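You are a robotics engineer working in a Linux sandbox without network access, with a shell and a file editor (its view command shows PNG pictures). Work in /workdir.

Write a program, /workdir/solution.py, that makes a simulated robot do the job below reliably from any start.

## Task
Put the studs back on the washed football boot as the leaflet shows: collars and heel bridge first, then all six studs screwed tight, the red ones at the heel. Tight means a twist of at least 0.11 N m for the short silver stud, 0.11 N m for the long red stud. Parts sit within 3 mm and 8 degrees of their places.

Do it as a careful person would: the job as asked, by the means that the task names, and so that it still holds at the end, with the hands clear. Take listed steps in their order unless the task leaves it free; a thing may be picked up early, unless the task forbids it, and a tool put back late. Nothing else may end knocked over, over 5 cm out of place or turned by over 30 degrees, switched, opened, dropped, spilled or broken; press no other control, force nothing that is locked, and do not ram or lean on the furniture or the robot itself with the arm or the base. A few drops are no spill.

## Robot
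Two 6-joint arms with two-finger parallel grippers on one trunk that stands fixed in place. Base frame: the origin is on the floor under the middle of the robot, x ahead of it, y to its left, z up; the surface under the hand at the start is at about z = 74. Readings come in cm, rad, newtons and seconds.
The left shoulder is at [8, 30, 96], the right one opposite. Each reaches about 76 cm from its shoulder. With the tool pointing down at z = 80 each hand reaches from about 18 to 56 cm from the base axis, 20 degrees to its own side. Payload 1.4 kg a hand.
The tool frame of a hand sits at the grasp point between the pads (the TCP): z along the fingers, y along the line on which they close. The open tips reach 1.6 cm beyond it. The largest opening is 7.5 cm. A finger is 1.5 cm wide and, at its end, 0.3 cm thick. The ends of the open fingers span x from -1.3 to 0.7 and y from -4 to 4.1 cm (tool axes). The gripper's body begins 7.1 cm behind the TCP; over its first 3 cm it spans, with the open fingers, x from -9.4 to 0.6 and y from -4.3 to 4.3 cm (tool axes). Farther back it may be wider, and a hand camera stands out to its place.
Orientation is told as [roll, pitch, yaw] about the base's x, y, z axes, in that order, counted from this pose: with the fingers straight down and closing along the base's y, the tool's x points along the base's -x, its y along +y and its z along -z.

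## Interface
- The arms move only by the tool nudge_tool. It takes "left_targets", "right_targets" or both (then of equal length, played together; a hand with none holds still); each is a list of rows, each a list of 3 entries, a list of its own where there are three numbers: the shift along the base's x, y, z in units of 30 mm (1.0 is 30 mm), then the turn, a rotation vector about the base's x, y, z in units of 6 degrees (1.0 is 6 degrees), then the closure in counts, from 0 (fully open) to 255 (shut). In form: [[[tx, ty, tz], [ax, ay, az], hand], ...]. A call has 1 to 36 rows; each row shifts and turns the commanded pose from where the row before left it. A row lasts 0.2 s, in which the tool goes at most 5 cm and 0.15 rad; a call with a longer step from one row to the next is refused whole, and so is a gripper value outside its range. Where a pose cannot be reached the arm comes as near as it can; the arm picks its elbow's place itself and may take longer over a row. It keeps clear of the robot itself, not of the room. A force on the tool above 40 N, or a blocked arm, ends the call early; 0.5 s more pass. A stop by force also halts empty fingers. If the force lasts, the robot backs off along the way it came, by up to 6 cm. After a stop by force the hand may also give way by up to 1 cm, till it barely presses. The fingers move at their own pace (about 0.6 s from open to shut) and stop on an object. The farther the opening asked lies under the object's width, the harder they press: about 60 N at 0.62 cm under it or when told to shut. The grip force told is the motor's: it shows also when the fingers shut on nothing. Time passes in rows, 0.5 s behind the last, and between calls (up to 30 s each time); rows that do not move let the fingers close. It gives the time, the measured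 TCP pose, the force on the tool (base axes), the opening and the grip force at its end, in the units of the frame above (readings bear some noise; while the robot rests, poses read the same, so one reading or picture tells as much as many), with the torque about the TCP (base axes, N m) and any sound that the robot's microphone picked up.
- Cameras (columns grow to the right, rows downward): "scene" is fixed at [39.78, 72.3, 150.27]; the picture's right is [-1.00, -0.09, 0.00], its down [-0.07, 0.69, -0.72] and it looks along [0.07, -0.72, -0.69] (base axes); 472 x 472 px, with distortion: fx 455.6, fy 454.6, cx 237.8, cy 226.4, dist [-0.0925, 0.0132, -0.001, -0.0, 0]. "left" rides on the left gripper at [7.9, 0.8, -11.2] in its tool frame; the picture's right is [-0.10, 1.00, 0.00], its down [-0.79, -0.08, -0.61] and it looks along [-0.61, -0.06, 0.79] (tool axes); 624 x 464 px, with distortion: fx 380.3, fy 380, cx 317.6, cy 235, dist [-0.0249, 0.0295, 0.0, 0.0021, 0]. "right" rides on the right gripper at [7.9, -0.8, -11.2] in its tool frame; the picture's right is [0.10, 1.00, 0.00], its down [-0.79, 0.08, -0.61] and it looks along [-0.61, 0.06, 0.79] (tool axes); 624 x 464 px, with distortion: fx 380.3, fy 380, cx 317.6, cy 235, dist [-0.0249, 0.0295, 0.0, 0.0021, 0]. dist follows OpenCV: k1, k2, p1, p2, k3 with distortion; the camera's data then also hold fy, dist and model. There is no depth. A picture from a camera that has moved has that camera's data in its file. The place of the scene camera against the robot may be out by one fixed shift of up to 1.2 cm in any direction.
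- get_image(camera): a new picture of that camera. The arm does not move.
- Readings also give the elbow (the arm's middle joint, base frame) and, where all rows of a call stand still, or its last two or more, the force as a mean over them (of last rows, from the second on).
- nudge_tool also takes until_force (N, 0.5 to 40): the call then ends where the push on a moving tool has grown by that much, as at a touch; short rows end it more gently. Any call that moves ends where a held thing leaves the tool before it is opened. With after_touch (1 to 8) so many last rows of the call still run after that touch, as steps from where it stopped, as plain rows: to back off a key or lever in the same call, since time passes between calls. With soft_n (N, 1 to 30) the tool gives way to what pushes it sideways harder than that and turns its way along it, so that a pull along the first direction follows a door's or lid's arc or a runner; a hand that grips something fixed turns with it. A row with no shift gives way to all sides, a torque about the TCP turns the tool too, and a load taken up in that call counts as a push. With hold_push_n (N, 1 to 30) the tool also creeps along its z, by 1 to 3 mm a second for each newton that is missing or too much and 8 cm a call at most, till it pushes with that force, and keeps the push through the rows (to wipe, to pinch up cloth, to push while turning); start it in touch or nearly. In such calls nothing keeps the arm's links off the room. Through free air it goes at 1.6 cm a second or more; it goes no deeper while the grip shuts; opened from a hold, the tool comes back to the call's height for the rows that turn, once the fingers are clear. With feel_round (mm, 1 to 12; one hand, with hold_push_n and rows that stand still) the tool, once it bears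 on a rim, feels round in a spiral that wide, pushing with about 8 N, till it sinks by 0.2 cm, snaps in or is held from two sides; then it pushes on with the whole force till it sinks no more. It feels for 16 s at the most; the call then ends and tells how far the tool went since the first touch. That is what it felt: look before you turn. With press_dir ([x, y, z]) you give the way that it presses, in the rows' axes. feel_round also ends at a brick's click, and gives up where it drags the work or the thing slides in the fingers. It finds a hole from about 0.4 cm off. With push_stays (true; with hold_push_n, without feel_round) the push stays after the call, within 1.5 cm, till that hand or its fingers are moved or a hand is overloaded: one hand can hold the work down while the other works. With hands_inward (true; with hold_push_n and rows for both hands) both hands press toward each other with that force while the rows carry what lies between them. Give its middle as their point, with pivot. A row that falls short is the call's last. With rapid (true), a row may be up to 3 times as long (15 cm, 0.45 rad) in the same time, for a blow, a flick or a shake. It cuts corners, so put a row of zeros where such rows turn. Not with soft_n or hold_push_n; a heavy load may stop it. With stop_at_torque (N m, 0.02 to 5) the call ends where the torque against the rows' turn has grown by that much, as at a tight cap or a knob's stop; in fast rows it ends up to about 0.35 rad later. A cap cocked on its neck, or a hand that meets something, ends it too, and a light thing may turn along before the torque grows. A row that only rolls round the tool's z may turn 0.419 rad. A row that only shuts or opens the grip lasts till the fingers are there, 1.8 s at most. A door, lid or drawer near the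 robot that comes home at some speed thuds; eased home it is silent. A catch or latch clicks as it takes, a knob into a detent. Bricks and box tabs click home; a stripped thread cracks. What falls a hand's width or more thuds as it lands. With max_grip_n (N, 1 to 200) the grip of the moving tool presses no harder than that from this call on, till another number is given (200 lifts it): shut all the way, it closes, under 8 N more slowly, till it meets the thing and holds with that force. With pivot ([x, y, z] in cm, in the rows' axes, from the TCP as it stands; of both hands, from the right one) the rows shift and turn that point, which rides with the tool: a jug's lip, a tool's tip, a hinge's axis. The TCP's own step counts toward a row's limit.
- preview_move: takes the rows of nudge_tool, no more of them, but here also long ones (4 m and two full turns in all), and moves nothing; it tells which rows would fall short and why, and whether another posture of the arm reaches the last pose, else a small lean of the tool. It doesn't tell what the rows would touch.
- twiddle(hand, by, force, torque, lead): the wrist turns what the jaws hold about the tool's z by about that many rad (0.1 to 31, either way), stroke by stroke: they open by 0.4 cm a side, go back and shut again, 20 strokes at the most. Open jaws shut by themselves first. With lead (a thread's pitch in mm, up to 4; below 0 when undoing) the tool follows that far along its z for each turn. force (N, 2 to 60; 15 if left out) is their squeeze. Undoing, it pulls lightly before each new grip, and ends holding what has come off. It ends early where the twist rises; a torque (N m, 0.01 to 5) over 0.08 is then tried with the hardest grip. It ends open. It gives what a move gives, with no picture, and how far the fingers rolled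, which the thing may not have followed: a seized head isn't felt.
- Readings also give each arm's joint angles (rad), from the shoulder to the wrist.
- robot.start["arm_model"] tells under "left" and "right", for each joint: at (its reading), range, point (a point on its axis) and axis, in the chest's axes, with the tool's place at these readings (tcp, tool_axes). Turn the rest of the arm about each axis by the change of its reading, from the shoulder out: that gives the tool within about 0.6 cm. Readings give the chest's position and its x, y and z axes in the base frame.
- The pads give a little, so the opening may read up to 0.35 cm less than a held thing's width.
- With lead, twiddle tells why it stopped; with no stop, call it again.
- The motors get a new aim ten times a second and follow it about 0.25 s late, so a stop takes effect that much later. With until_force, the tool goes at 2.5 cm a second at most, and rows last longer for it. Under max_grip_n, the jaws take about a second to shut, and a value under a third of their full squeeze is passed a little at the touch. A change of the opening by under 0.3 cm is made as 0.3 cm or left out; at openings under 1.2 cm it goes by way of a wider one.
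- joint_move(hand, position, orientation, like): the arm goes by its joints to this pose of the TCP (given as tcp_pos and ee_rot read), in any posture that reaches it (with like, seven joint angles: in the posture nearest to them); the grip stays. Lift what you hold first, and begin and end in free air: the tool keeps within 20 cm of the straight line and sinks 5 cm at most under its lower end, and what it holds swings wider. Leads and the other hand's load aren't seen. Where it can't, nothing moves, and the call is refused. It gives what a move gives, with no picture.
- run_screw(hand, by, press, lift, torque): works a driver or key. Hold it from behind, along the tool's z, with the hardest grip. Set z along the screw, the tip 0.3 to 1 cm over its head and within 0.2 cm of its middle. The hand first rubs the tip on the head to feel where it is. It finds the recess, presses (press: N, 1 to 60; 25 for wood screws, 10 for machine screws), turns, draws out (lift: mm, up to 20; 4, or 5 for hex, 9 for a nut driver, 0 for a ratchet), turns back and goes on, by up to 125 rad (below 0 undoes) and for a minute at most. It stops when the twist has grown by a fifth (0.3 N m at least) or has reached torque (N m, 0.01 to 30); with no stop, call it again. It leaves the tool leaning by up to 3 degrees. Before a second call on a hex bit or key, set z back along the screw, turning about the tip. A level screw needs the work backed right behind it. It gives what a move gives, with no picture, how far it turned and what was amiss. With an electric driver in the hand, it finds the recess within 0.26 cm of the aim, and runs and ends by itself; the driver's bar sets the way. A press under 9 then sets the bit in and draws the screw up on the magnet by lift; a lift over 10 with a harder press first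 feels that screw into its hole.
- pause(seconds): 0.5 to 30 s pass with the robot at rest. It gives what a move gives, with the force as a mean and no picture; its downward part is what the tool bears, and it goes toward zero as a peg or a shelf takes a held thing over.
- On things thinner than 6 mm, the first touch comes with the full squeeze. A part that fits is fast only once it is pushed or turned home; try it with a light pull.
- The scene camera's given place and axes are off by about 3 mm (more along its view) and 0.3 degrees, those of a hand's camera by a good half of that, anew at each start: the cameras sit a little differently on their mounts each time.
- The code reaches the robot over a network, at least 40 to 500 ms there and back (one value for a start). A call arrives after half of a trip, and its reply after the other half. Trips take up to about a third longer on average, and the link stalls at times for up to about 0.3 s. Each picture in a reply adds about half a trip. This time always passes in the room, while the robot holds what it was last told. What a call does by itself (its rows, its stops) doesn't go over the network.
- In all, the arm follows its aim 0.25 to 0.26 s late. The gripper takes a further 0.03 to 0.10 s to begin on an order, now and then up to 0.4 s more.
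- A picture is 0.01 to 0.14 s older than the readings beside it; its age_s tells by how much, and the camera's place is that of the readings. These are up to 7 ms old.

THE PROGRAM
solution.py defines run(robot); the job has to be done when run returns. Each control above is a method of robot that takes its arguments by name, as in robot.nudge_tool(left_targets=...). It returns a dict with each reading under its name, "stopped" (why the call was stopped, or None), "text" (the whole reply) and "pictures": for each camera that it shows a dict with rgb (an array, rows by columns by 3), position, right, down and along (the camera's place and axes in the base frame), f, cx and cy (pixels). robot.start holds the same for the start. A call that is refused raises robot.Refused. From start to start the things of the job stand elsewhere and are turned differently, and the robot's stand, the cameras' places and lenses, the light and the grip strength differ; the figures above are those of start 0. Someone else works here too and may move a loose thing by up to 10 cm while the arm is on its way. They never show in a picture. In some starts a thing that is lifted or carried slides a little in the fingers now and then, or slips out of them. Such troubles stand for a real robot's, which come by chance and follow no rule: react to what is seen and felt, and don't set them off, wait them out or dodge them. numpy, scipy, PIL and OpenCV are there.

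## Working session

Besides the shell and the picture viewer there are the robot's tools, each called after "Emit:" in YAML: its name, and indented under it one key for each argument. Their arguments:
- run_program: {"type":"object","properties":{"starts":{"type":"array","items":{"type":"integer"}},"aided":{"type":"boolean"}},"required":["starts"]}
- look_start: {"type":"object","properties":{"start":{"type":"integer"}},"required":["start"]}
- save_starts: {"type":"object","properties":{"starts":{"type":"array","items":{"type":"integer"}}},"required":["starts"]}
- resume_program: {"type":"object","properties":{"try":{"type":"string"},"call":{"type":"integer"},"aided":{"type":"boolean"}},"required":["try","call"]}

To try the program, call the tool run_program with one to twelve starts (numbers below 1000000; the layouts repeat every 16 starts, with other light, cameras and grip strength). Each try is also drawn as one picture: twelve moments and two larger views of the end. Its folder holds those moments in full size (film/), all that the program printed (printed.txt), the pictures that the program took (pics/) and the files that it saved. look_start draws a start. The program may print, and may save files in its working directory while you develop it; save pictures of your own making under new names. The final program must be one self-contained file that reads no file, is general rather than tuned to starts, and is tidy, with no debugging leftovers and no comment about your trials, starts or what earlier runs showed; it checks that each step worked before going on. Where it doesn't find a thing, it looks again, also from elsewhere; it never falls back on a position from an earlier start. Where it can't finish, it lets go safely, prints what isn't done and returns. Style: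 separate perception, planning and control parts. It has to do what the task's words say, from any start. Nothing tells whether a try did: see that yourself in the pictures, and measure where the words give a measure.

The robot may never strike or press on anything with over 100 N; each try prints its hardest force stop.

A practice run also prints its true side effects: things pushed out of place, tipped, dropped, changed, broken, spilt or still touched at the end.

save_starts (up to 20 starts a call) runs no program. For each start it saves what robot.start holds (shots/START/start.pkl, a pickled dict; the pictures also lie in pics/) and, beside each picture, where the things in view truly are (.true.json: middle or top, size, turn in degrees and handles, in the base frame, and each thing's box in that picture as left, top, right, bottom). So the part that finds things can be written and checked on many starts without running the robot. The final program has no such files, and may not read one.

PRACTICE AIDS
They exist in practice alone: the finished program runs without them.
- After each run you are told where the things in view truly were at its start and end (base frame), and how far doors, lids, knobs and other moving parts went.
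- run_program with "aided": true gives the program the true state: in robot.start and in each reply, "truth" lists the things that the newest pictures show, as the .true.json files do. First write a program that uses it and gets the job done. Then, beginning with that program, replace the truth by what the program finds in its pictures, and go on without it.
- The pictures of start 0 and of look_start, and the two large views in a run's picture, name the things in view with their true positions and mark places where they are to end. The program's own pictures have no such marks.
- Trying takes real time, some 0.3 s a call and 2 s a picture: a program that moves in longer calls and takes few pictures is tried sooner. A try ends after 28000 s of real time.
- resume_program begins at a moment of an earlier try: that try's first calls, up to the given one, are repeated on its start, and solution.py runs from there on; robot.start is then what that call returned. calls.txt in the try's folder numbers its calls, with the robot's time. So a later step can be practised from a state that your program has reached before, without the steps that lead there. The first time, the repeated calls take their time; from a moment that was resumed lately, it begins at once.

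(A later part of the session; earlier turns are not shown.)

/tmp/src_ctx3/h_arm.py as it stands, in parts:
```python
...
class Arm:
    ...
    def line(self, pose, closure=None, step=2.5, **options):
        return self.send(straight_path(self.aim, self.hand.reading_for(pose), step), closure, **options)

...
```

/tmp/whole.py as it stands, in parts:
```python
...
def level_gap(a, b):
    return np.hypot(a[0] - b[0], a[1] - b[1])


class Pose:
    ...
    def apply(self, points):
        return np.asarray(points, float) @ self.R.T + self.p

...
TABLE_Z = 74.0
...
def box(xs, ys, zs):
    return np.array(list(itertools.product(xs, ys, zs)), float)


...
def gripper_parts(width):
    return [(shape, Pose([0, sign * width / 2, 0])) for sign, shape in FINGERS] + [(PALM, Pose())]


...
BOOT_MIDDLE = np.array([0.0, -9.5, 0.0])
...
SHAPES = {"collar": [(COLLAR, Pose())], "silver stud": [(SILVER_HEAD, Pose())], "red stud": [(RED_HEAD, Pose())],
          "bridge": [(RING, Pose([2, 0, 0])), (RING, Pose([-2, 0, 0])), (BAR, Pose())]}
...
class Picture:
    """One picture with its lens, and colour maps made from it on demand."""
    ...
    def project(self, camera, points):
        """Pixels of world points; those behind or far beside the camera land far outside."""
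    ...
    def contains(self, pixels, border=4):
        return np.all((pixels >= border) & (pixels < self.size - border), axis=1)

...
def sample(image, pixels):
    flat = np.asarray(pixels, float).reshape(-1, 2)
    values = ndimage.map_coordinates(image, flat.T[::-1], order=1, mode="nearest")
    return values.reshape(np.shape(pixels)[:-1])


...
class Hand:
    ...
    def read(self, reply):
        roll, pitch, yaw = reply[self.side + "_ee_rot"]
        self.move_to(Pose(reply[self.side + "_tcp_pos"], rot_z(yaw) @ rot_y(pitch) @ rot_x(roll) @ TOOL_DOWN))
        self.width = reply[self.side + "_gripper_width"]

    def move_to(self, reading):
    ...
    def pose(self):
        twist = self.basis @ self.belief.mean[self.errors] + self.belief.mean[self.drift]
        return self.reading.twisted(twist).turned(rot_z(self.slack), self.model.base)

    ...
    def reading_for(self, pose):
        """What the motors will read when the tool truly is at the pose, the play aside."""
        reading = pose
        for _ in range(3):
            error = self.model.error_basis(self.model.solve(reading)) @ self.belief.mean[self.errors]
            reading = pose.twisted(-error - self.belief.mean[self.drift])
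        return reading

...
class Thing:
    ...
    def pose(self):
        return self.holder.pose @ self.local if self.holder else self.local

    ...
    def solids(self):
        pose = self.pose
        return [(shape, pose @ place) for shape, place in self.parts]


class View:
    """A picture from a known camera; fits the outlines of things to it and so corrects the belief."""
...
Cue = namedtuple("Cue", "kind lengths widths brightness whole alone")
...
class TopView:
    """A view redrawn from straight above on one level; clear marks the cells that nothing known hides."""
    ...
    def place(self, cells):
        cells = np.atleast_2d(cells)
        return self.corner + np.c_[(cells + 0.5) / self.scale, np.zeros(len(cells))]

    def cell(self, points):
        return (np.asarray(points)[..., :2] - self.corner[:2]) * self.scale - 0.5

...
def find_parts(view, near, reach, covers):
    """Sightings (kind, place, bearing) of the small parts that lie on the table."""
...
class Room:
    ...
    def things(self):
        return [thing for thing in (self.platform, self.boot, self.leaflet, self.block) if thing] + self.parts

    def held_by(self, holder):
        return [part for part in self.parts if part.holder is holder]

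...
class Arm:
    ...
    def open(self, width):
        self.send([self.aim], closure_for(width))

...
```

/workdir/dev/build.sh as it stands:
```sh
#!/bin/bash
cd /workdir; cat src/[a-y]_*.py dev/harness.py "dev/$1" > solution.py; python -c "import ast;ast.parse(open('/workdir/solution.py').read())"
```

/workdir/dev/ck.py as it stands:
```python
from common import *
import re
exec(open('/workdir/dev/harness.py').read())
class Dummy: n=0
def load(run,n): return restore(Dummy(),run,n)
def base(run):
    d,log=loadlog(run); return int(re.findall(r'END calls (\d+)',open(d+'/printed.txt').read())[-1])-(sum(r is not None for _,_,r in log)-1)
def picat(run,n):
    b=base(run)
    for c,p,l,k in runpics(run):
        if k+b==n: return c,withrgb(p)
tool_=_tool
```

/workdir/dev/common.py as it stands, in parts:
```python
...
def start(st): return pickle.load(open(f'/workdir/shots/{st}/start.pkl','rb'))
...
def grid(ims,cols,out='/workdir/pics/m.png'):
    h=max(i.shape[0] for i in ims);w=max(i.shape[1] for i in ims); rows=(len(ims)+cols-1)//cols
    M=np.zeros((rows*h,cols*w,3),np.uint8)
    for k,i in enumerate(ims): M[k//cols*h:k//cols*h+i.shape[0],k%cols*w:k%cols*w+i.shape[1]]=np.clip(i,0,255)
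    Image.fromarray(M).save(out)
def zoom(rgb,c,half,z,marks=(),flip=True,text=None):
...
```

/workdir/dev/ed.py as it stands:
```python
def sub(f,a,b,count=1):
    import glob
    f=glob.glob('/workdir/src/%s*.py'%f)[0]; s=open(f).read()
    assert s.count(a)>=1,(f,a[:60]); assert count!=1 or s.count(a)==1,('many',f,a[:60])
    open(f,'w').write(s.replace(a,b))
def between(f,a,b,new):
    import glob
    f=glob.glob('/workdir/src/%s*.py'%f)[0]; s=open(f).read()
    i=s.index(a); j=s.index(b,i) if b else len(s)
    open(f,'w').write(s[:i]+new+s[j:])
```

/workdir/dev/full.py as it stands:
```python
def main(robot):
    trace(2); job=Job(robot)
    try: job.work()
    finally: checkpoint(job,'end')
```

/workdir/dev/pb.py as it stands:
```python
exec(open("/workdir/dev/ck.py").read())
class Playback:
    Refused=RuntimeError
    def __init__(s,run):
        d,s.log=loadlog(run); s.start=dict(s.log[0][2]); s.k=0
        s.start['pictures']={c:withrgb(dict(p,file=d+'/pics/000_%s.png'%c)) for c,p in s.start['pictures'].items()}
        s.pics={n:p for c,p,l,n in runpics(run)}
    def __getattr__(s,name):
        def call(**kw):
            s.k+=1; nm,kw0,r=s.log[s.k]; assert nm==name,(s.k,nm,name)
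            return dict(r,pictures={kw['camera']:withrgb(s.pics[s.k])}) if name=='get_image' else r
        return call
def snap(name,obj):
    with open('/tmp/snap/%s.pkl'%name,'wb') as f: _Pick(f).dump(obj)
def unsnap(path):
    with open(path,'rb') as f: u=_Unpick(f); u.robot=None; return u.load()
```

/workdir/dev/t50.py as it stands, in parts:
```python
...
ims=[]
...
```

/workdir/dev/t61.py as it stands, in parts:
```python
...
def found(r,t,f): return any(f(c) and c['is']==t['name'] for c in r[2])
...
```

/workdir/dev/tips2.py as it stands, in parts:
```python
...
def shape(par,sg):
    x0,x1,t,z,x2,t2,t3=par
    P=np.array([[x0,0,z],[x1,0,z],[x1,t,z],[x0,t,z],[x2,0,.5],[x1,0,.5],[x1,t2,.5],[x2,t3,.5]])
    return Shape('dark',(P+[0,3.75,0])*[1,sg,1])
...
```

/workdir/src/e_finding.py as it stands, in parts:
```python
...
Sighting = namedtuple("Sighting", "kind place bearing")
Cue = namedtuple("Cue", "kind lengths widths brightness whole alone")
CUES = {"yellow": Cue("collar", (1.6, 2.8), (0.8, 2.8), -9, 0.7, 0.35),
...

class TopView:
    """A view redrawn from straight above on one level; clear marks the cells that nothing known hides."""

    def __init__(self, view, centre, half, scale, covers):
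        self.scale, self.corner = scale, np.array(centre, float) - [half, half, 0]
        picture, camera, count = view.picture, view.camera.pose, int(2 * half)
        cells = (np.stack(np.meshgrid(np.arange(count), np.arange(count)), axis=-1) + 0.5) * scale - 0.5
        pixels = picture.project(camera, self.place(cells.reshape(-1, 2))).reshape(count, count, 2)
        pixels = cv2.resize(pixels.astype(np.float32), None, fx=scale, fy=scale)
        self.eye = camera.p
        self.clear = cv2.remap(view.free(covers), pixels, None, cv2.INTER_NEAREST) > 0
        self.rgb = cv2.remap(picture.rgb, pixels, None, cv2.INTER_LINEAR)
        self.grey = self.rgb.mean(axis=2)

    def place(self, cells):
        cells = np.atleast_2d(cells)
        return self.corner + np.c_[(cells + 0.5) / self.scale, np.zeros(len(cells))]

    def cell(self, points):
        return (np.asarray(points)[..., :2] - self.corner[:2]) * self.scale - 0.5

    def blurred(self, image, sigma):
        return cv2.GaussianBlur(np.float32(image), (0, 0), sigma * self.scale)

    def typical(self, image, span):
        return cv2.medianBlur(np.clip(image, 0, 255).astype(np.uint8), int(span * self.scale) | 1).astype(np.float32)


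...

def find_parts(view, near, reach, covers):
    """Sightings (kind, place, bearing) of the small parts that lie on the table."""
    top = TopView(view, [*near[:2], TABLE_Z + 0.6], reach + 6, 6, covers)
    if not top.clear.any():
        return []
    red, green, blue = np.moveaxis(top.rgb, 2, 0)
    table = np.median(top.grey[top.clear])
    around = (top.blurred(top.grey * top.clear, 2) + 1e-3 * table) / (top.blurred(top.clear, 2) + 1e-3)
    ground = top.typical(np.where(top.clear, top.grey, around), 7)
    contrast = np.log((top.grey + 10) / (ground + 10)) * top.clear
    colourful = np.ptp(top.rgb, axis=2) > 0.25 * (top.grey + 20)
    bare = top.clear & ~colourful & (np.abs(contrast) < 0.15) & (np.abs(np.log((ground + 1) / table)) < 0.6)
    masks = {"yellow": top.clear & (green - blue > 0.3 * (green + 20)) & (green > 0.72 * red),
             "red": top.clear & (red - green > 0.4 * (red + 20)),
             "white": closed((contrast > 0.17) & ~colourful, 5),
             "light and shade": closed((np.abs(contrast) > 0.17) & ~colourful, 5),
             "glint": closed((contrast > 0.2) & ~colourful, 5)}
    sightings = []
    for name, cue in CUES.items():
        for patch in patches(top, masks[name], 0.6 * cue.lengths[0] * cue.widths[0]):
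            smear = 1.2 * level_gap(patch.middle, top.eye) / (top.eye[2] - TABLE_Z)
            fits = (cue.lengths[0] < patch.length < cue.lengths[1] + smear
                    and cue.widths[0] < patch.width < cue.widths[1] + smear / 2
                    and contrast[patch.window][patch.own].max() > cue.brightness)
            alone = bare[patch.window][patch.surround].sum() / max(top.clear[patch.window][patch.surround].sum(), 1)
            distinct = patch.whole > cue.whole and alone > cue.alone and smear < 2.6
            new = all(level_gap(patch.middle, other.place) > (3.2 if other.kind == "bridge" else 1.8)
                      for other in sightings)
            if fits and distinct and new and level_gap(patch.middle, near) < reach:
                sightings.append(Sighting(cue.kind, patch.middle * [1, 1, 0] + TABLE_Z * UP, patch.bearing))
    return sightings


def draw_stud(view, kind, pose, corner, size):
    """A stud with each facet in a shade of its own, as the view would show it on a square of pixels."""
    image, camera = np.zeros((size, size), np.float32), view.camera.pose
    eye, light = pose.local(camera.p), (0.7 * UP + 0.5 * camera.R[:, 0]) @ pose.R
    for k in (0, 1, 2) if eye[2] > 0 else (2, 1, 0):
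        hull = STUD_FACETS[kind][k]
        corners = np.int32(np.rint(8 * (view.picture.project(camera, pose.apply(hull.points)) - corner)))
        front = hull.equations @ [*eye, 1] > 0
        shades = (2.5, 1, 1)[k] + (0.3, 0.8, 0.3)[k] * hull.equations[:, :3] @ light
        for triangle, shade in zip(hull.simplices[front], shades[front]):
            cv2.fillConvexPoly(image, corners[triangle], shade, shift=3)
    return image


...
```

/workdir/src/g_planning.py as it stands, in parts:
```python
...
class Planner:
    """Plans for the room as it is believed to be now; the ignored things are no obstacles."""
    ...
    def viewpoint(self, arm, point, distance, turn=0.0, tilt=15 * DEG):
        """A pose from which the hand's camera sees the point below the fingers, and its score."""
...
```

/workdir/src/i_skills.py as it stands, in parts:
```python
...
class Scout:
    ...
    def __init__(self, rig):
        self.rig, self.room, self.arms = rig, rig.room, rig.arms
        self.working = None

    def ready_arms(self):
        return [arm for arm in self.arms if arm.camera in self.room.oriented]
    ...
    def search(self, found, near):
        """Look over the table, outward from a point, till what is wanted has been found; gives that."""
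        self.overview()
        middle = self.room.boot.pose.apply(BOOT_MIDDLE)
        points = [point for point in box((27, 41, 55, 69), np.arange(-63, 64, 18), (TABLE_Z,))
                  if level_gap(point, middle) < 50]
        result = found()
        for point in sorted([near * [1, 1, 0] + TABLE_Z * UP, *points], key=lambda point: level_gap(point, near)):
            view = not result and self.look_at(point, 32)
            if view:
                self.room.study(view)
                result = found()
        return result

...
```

Emit:
resume_program:
  try: "050_start322"
  call: 596
  aided: true

```text
start 322: the program ran to its end; ended at 987 s after 47 calls; force stops 0; side effects: none; picture: runs/051_start322/film.png
truly, at the start (base frame, cm): yellow stud collar middle [38.8, 19.6, 74.5], turned -72.0 degrees; yellow stud collar middle [53.8, 29.1, 74.5], turned 114.0 degrees; yellow stud collar middle [43.4, 12.7, 74.5], turned 93.0 degrees; yellow stud collar middle [43.8, 31.0, 74.5], turned 57.0 degrees; white heel bridge middle [75.6, 27.8, 74.5], turned 127.0 degrees; short silver stud middle [39.5, -23.7, 76.0], turned -68.0 degrees; short silver stud middle [41.3, -27.9, 76.0], turned -51.0 degrees; short silver stud middle [43.7, -22.0, 76.0], turned -34.0 degrees; short silver stud middle [45.4, -26.2, 76.0], turned -17.0 degrees; long red stud middle [47.9, -20.3, 76.3], turned 0.0 degrees; long red stud middle [49.6, -24.6, 76.3], turned 17.0 degrees; stud block middle [44.6, -24.1, 75.0], turned -68.0 degrees; leaflet middle [72.0, -2.7, 87.3], turned -86.0 degrees
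truly, at the end (base frame, cm): yellow stud collar middle [52.8, -1.0, 89.8], turned -89.0 degrees; yellow stud collar middle [48.1, -7.0, 89.8], turned 77.0 degrees; yellow stud collar middle [52.4, -7.0, 89.8], turned 61.0 degrees; yellow stud collar middle [46.6, -1.0, 89.8], turned -18.0 degrees; white heel bridge middle [50.0, 11.9, 89.8], turned 90.0 degrees; short silver stud middle [46.6, -1.0, 90.8], turned -115.0 degrees; short silver stud middle [52.4, -7.0, 90.8], turned -90.0 degrees; short silver stud middle [52.8, -1.0, 90.8], turned -60.0 degrees; short silver stud middle [48.0, -7.0, 90.8], turned -90.0 degrees; long red stud middle [52.0, 11.8, 91.1], turned 26.0 degrees; long red stud middle [22.6, -9.0, 74.7], turned -39.0 degrees; stud block middle [44.1, -24.1, 75.0], turned -68.0 degrees
END calls 643 time 986.4 cpu 7
```

```bash
cd /workdir/dev; cat > t70.py <<'EOF'
exec(open("/workdir/dev/pb.py").read())
import glob
d=sys.argv[1]; P=np.array(eval(sys.argv[2])); ims=[]
for f in sorted(glob.glob('/workdir/runs/%s/snap_*.pkl'%d)):
    room,view=unsnap(f); pic=view.picture
    u=pic.project(view.camera.pose,P)[0]
    if not pic.contains(u[None])[0]: continue
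    covers=[t for t in room.things() if t not in room.held_by(None)]
    free=view.free(covers)
    s=find_parts(view,room.boot.pose.apply(BOOT_MIDDLE),56,covers)
    print(f[-12:],u,'free',free[int(u[1]),int(u[0])],[(x.kind,x.place[:2]) for x in s])
    im=np.clip(pic.rgb,0,255).astype(np.uint8)[...,::-1].copy(); im[free==0,0]=160
    cv2.circle(im,(int(u[0]),int(u[1])),30,(0,255,0),1)
    im=cv2.resize(im[::-1,::-1] if view.camera.holder else im,None,fx=.7,fy=.7); ims.append(np.pad(im,((0,331-im.shape[0]),(0,437-im.shape[1]),(0,0))))
cv2.imwrite('/workdir/pics/m.png',np.hstack(ims[:4]))
EOF
python t70.py 051_start322 '[22.9,-9,74.7]'
```

```text
snap_599.pkl [306.47 280.82] free 0 []
snap_605.pkl [184.7  244.16] free 0 []
snap_609.pkl [280.69 139.1 ] free 1 []
snap_626.pkl [444.87 251.06] free 0 []
```

View /workdir/pics/m.png

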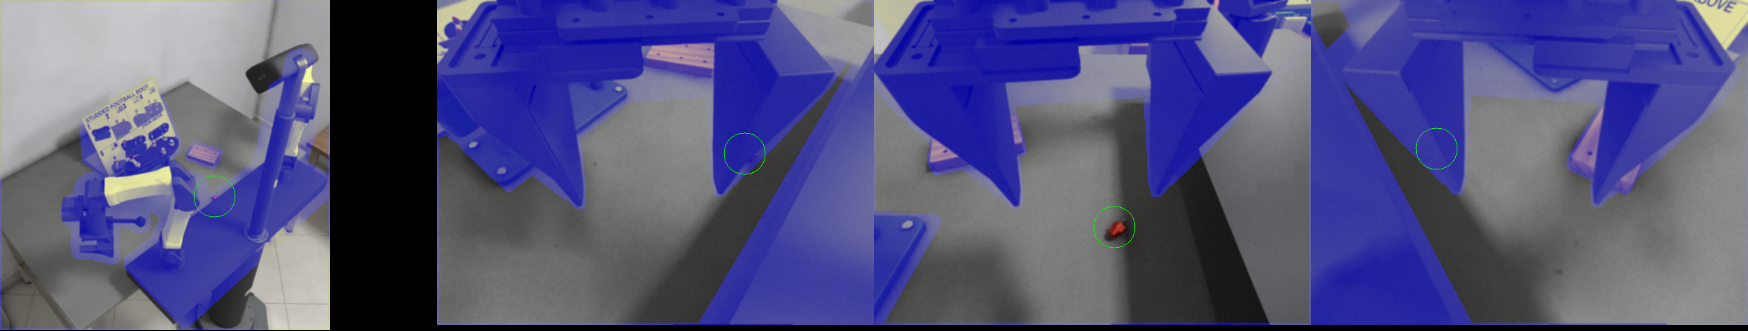

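```bash
cd /workdir/dev; cat > t71.py <<'EOF'
exec(open("/workdir/dev/pb.py").read())
import inspect
src=open('/workdir/src/e_finding.py').read(); i=src.index('def find_parts'); j=src.index('def draw_stud')
body=src[i:j].replace("            if fits and distinct and new","            if name in ('red','yellow'): print(name,patch.middle,'%.1f %.1f'%(patch.length,patch.width),fits,'whole %.2f alone %.2f'%(patch.whole,alone),'contrast ok %.2f ground ok %.2f'%((np.abs(contrast)<0.15)[patch.window][patch.surround].mean(),(np.abs(np.log((ground + 1) / table)) < 0.6)[patch.window][patch.surround].mean()),table,ground[patch.window][patch.surround].min())\n            if fits and distinct and new")
exec(body)
room,view=unsnap('/workdir/runs/051_start322/snap_609.pkl')
covers=[t for t in room.things() if t not in room.held_by(None)]
find_parts(view,room.boot.pose.apply(BOOT_MIDDLE),56,covers)
EOF
python t71.py; ls /tmp/snap | wc -l; ls /tmp/snap | head -5; grep -l find_parts t*.py | tr '\n' ' '; ls ../shots | wc -l
```

```text
red [22.55 -8.76 74.6 ] 2.5 1.6 True whole 1.00 alone 0.51 contrast ok 0.79 ground ok 0.60 110.676254 49.0
329
027_102_0183.pkl
027_102_0193.pkl
027_102_0223.pkl
027_102_0226.pkl
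027_102_0233.pkl
t14.py t32.py t55.py t62.py t70.py t71.py 36
```

```bash
cd /workdir/dev; cat t62.py; cat t55.py | head -30; ls /tmp/snap | cut -d_ -f1,2 | uniq -c | tr '\n' ' '; cat ck.py | head -30
```

```text
exec(open("/workdir/dev/pb.py").read())
from multiprocessing import Pool
def one(f):
    x=unsnap(f); v,tr=x[0],x[-1]; room=v.room
    covers=[t for t in room.things() if t not in room.held_by(None)]
    if '/runs' in f: tr=tr+[dict(name=p.kind,centre=p.pose.p) for p in room.held_by(None) if 'stud' not in p.kind]
    S=find_parts(v,room.boot.pose.apply(BOOT_MIDDLE),56,covers); free=v.free(covers); out=Counter()
    for kind in SHAPES:
        T=[t for t in tr if t['centre'][2]<75 and kind in t['name']]
        for t in T:
            u=v.picture.project(v.camera.pose,t['centre'])
            if sample(free,u)[0]>0.9 and v.picture.contains(u)[0]:
                out[kind,'there']+=1; out[kind,'found']+=any(s.kind==kind and level_gap(s.place,t['centre'])<2.7 for s in S)
        for s in S:
            if s.kind==kind and not any(level_gap(s.place,t['centre'])<2.7 for t in T): out[kind,'false']+=1; print(f[-18:],kind,s.place[:2],room.boot.pose.p[:2],v.camera.holder is None)
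    return out
print(sorted(sum(Pool(2).map(one,sorted(glob.glob('/tmp/snap/v_*.pkl'))+sorted(glob.glob('/workdir/runs/040*/snap_*.pkl'))),Counter()).items()))
exec(open("/workdir/dev/pb.py").read())
run='041_222'
class One:
    def __init__(s,c,p): s.c,s.p=c,p
    def get_image(s,camera): return {'pictures':{camera:s.p}}
def view_at(job,c,p,l):
    job.rig.absorb(l); job.rig.robot=One(c,withrgb(p))
    return job.rig.look({'left':job.rig.arms[0],'right':job.rig.arms[1]}.get(c))
job=load(run,771); room=job.room; target=np.array([42.1,4.2,74.6]); ims=[]
for c,p,l,n in runpics(run):
    if 719<=n<=771:
        v=view_at(job,c,p,l); u=v.picture.project(v.camera.pose,target)
        if not v.picture.contains(u)[0]: continue
        covers=room.things(); free=v.free(covers)
        print(n,c,[(s.kind,s.place[:2]) for s in find_parts(v,room.boot.pose.apply(BOOT_MIDDLE),56,covers)])
        rgb=v.picture.rgb.copy(); rgb[...,0]+=40*(free==0)
        ims.append(zoom(rgb,u[0],50,2,flip=c!='scene',text=str(n)))
grid(ims,6)
     11 027_102      15 027_104      33 027_110      11 027_97      26 027_98     233 v_041 from common import *
import re
exec(open('/workdir/dev/harness.py').read())
class Dummy: n=0
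def load(run,n): return restore(Dummy(),run,n)
def base(run):
    d,log=loadlog(run); return int(re.findall(r'END calls (\d+)',open(d+'/printed.txt').read())[-1])-(sum(r is not None for _,_,r in log)-1)
def picat(run,n):
    b=base(run)
    for c,p,l,k in runpics(run):
        if k+b==n: return c,withrgb(p)
tool_=_tool
```

```bash
cd /workdir/dev; nproc; cat > t72.py <<'EOF'
exec(open("/workdir/dev/pb.py").read())
from multiprocessing import Pool
src=open('/workdir/src/e_finding.py').read(); i=src.index('def find_parts'); j=src.index('def draw_stud')
old="(np.abs(np.log((ground + 1) / table)) < 0.6)"
V={'old':old,'dark1.2':"(np.abs(np.log((ground + 1) / table) + 0.3) < 0.9)",'dark1.6':"(np.abs(np.log((ground + 1) / table) + 0.5) < 1.1)"}
F={}
for k,new in V.items():
    assert old in src; exec(src[i:j].replace(old,new)); F[k]=find_parts
def one(f):
    x=unsnap(f)
    if '051' in f: v,tr=x[1],[dict(name='red stud',centre=np.array([22.6,-9,74.7]))]
    else: v,tr=x[0],x[-1]
    room=v.room
    covers=[t for t in room.things() if t not in room.held_by(None)]
    if '/runs' in f: tr=tr+[dict(name=p.kind,centre=p.pose.p) for p in room.held_by(None) if 'stud' not in p.kind]
    free=v.free(covers); out=Counter()
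    for k in V:
      S=F[k](v,room.boot.pose.apply(BOOT_MIDDLE),56,covers)
      for kind in SHAPES:
        T=[t for t in tr if t['centre'][2]<75 and kind in t['name']]
        for t in T:
            u=v.picture.project(v.camera.pose,t['centre'])
            if sample(free,u)[0]>0.9 and v.picture.contains(u)[0]:
                out[k,kind,'there']+=1; out[k,kind,'found']+=any(s.kind==kind and level_gap(s.place,t['centre'])<2.7 for s in S)
        for s in S:
            if s.kind==kind and not any(level_gap(s.place,t['centre'])<2.7 for t in T): out[k,kind,'false']+=1
    return out
C=sum(Pool(4).map(one,sorted(glob.glob('/tmp/snap/v_*.pkl'))+sorted(glob.glob('/workdir/runs/040*/snap_*.pkl'))+sorted(glob.glob('/workdir/runs/051*/snap_*.pkl'))),Counter())
for k in V: print(k,[(kind,*[C[k,kind,w] for w in ('there','found','false')]) for kind in SHAPES])
EOF
time python t72.py
```

```text
2
old [('collar', 332, 263, 4), ('silver stud', 239, 190, 13), ('red stud', 1, 0, 1), ('bridge', 106, 80, 2)]
dark1.2 [('collar', 332, 263, 4), ('silver stud', 239, 190, 14), ('red stud', 1, 1, 1), ('bridge', 106, 80, 11)]
dark1.6 [('collar', 332, 263, 4), ('silver stud', 239, 190, 14), ('red stud', 1, 1, 1), ('bridge', 106, 80, 15)]
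real	1m15.256s
user	2m20.388s
sys	0m7.325s
```

```bash
cd /workdir/dev; cat > t73.py <<'EOF'
exec(open("/workdir/dev/pb.py").read())
from multiprocessing import Pool
src=open('/workdir/src/e_finding.py').read(); i=src.index('def find_parts'); j=src.index('def draw_stud')
old="(np.abs(np.log((ground + 1) / table)) < 0.6)"
exec(src[i:j].replace(old,"(np.abs(np.log((ground + 1) / table) + 0.3) < 0.9)"))
def one(f):
    x=unsnap(f); v,tr=x[0],x[-1]; room=v.room
    covers=[t for t in room.things() if t not in room.held_by(None)]
    if '/runs' in f: tr=tr+[dict(name=p.kind,centre=p.pose.p) for p in room.held_by(None) if 'stud' not in p.kind]
    out=[]
    for s in find_parts(v,room.boot.pose.apply(BOOT_MIDDLE),56,covers):
        if s.kind=='bridge' and not any(level_gap(s.place,t['centre'])<2.7 for t in tr if 'bridge' in t['name']):
            u=v.picture.project(v.camera.pose,s.place)[0]
            out.append(zoom(v.picture.rgb,u,50,1.5,flip=bool(v.camera.holder),text='%d %d'%tuple(s.place[:2])))
    return out
grid(sum(Pool(2).map(one,sorted(glob.glob('/tmp/snap/v_*.pkl'))+sorted(glob.glob('/workdir/runs/040*/snap_*.pkl'))),[]),6)
EOF
python t73.py; grep -n 'def grid' -A6 common.py | head -12
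```

```text
18:def grid(ims,cols,out='/workdir/pics/m.png'):
19-    h=max(i.shape[0] for i in ims);w=max(i.shape[1] for i in ims); rows=(len(ims)+cols-1)//cols
20-    M=np.zeros((rows*h,cols*w,3),np.uint8)
21-    for k,i in enumerate(ims): M[k//cols*h:k//cols*h+i.shape[0],k%cols*w:k%cols*w+i.shape[1]]=np.clip(i,0,255)
22-    Image.fromarray(M).save(out)
23-def zoom(rgb,c,half,z,marks=(),flip=True,text=None):
24-    u0=np.round(c).astype(int)-half
```

View /workdir/pics/m.png

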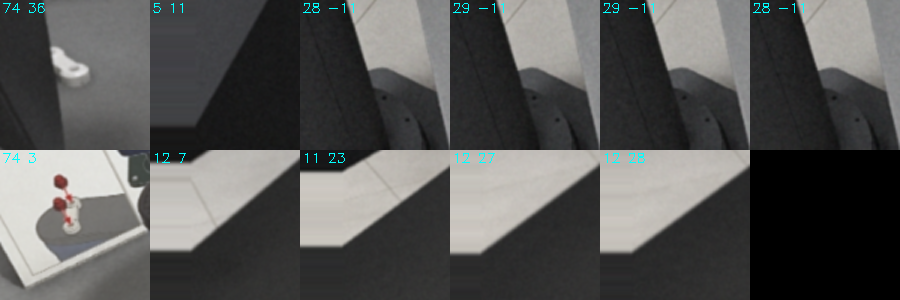

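```bash
cd /workdir/dev; cat > /tmp/e.py <<'EOF'
from ed import *
between('e_', 'Cue = namedtuple', '\n\nclass TopView', '''Cue = namedtuple("Cue", "kind lengths widths brightness whole alone deepest_shade")
CUES = {"yellow": Cue("collar", (1.6, 2.8), (0.8, 2.8), -9, 0.7, 0.35, 1.6),
        "red": Cue("red stud", (1.2, 3.2), (0.9, 2.4), -9, 0.7, 0.6, 1.6),
        "white": Cue("bridge", (5.0, 7.2), (1.5, 3.0), 0.45, 0.8, 0.6, 0.6),
        "light and shade": Cue("silver stud", (1.1, 3.4), (0.5, 2.6), 0.3, 0.97, 0.7, 1.2),
        "glint": Cue("silver stud", (0.5, 1.4), (0.3, 1.5), 0.35, 0.8, 0.4, 1.2)}
''')
sub('e_', '''    bare = top.clear & ~colourful & (np.abs(contrast) < 0.15) & (np.abs(np.log((ground + 1) / table)) < 0.6)
''', '''    shade = np.log(table / (ground + 1))
''')
sub('e_', '''    for name, cue in CUES.items():
''', '''    for name, cue in CUES.items():
        bare = top.clear & ~colourful & (np.abs(contrast) < 0.15) & (shade > -0.6) & (shade < cue.deepest_shade)
''')
EOF
PYTHONPATH=.:$PYTHONPATH python /tmp/e.py; python t62.py | tail -1; python t70.py 051_start322 '[22.9,-9,74.7]'
```

```text
[(('bridge', 'false'), 2), (('bridge', 'found'), 80), (('bridge', 'there'), 106), (('collar', 'false'), 4), (('collar', 'found'), 263), (('collar', 'there'), 332), (('red stud', 'false'), 1), (('silver stud', 'false'), 14), (('silver stud', 'found'), 190), (('silver stud', 'there'), 239)]
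snap_599.pkl [306.47 280.82] free 0 []
snap_605.pkl [184.7  244.16] free 0 []
snap_609.pkl [280.69 139.1 ] free 1 [('red stud', array([22.55, -8.76]))]
snap_626.pkl [444.87 251.06] free 0 []
```

```bash
cd /workdir/dev; cat > t74.py <<'EOF'
exec(open("/workdir/dev/pb.py").read())
from multiprocessing import Pool
def one(arg):
    run,stag=arg
    n=sorted(int(f.split('_')[-1][:-4]) for f in glob.glob('/workdir/runs/%s/ck_*.pkl'%run.replace('_','_start')))[0]
    job=load(run,n); room=job.room; pb=Playback(run)
    middle=room.boot.pose.apply(BOOT_MIDDLE)
    pts=[p for p in box((27,41,55,69),np.arange(-63,64,18),(TABLE_Z,))+np.array(stag) if level_gap(p,middle)<50]
    cover=0; k=0
    for p in pts:
        pl=Planner(room); _,pose,arm=max([(*pl.viewpoint(a,p,32),a) for a in job.rig.arms],key=lambda c:c[0])
        if pose is None: continue
        k+=1; old=arm.hand.reading; arm.hand.move_to(arm.hand.reading_for(pose)); arm.gripper.parts=gripper_parts(7.5)
        v=View(Picture(pb.start['pictures'][arm.side]),arm.camera,room,[arm.gripper],np.zeros((0,4)))
        top=TopView(v,[45,0,74.6],70,2,[t for t in room.things() if t not in room.held_by(None)])
        cells=np.stack(np.meshgrid(np.arange(280),np.arange(280)),-1).reshape(-1,2); P=top.place(cells)
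        smear=(1.2*np.hypot(*(P[:,:2]-top.eye[:2]).T)/(top.eye[2]-74)).reshape(280,280)
        cover=cover+(cv2.erode(np.uint8(top.clear),np.ones((7,7),np.uint8))*(smear<1.8)); arm.hand.move_to(old)
    im=np.zeros((280,280,3),np.uint8); im[cover==1]=(90,90,0); im[cover==2]=(0,130,0); im[cover>2]=(0,200,0)
    for s,pose in room.boot.solids()[-1:]+room.leaflet.solids()+room.block.solids():
        for piece in s.pieces: cv2.polylines(im,[cv2.convexHull(np.int32(top.cell(pose.apply(piece))))],True,(255,255,255))
    cv2.line(im,(84,0),(84,280),(255,0,0))
    im=np.ascontiguousarray(im.transpose(1,0,2)[::-1,::-1][40:220]); cv2.putText(im,'%s %d'%(run,k),(2,12),0,.4,(255,255,0)); return im
import glob
grid(Pool(2).map(one,[(r,s) for s in ((0,0,0),(-7,9,0)) for r in ('050_320','050_322','050_323','050_326')]),4)
EOF
time python t74.py
```

```text
real	0m7.454s
user	0m13.422s
sys	0m0.341s
```

View /workdir/pics/m.png

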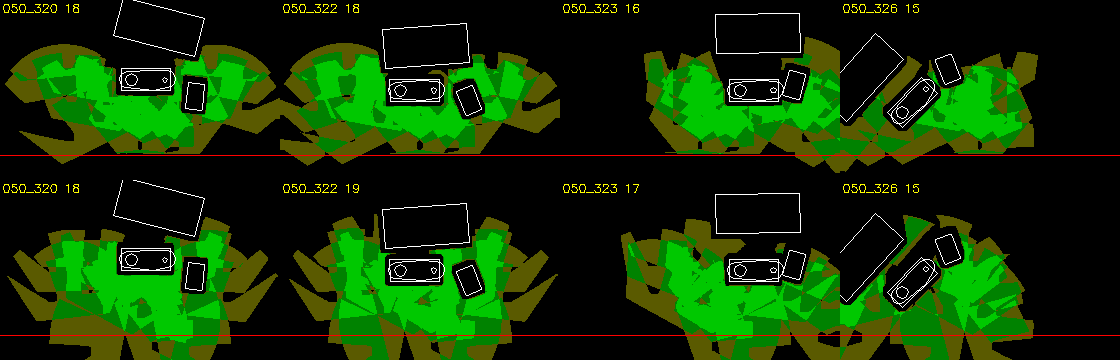

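```bash
cd /workdir/dev; cat > /tmp/e.py <<'EOF'
from ed import *
sub('i_', '''        self.working = None

    def ready_arms''', '''        self.working, self.vain_searches = None, 0

    def ready_arms''')
sub('i_', '''        points = [point for point in box((27, 41, 55, 69), np.arange(-63, 64, 18), (TABLE_Z,))
                  if level_gap(point, middle) < 50]
''', '''        stagger = np.array([-7, 9, 0]) * (self.vain_searches % 2)
        points = [point for point in box((27, 41, 55, 69), np.arange(-63, 64, 18), (TABLE_Z,)) + stagger
                  if level_gap(point, middle) < 50]
''')
sub('i_', '''                result = found()
        return result
''', '''                result = found()
        self.vain_searches += not result
        return result
''')
EOF
PYTHONPATH=.:$PYTHONPATH python /tmp/e.py; ./build.sh full.py
```

```text
(no output)
```

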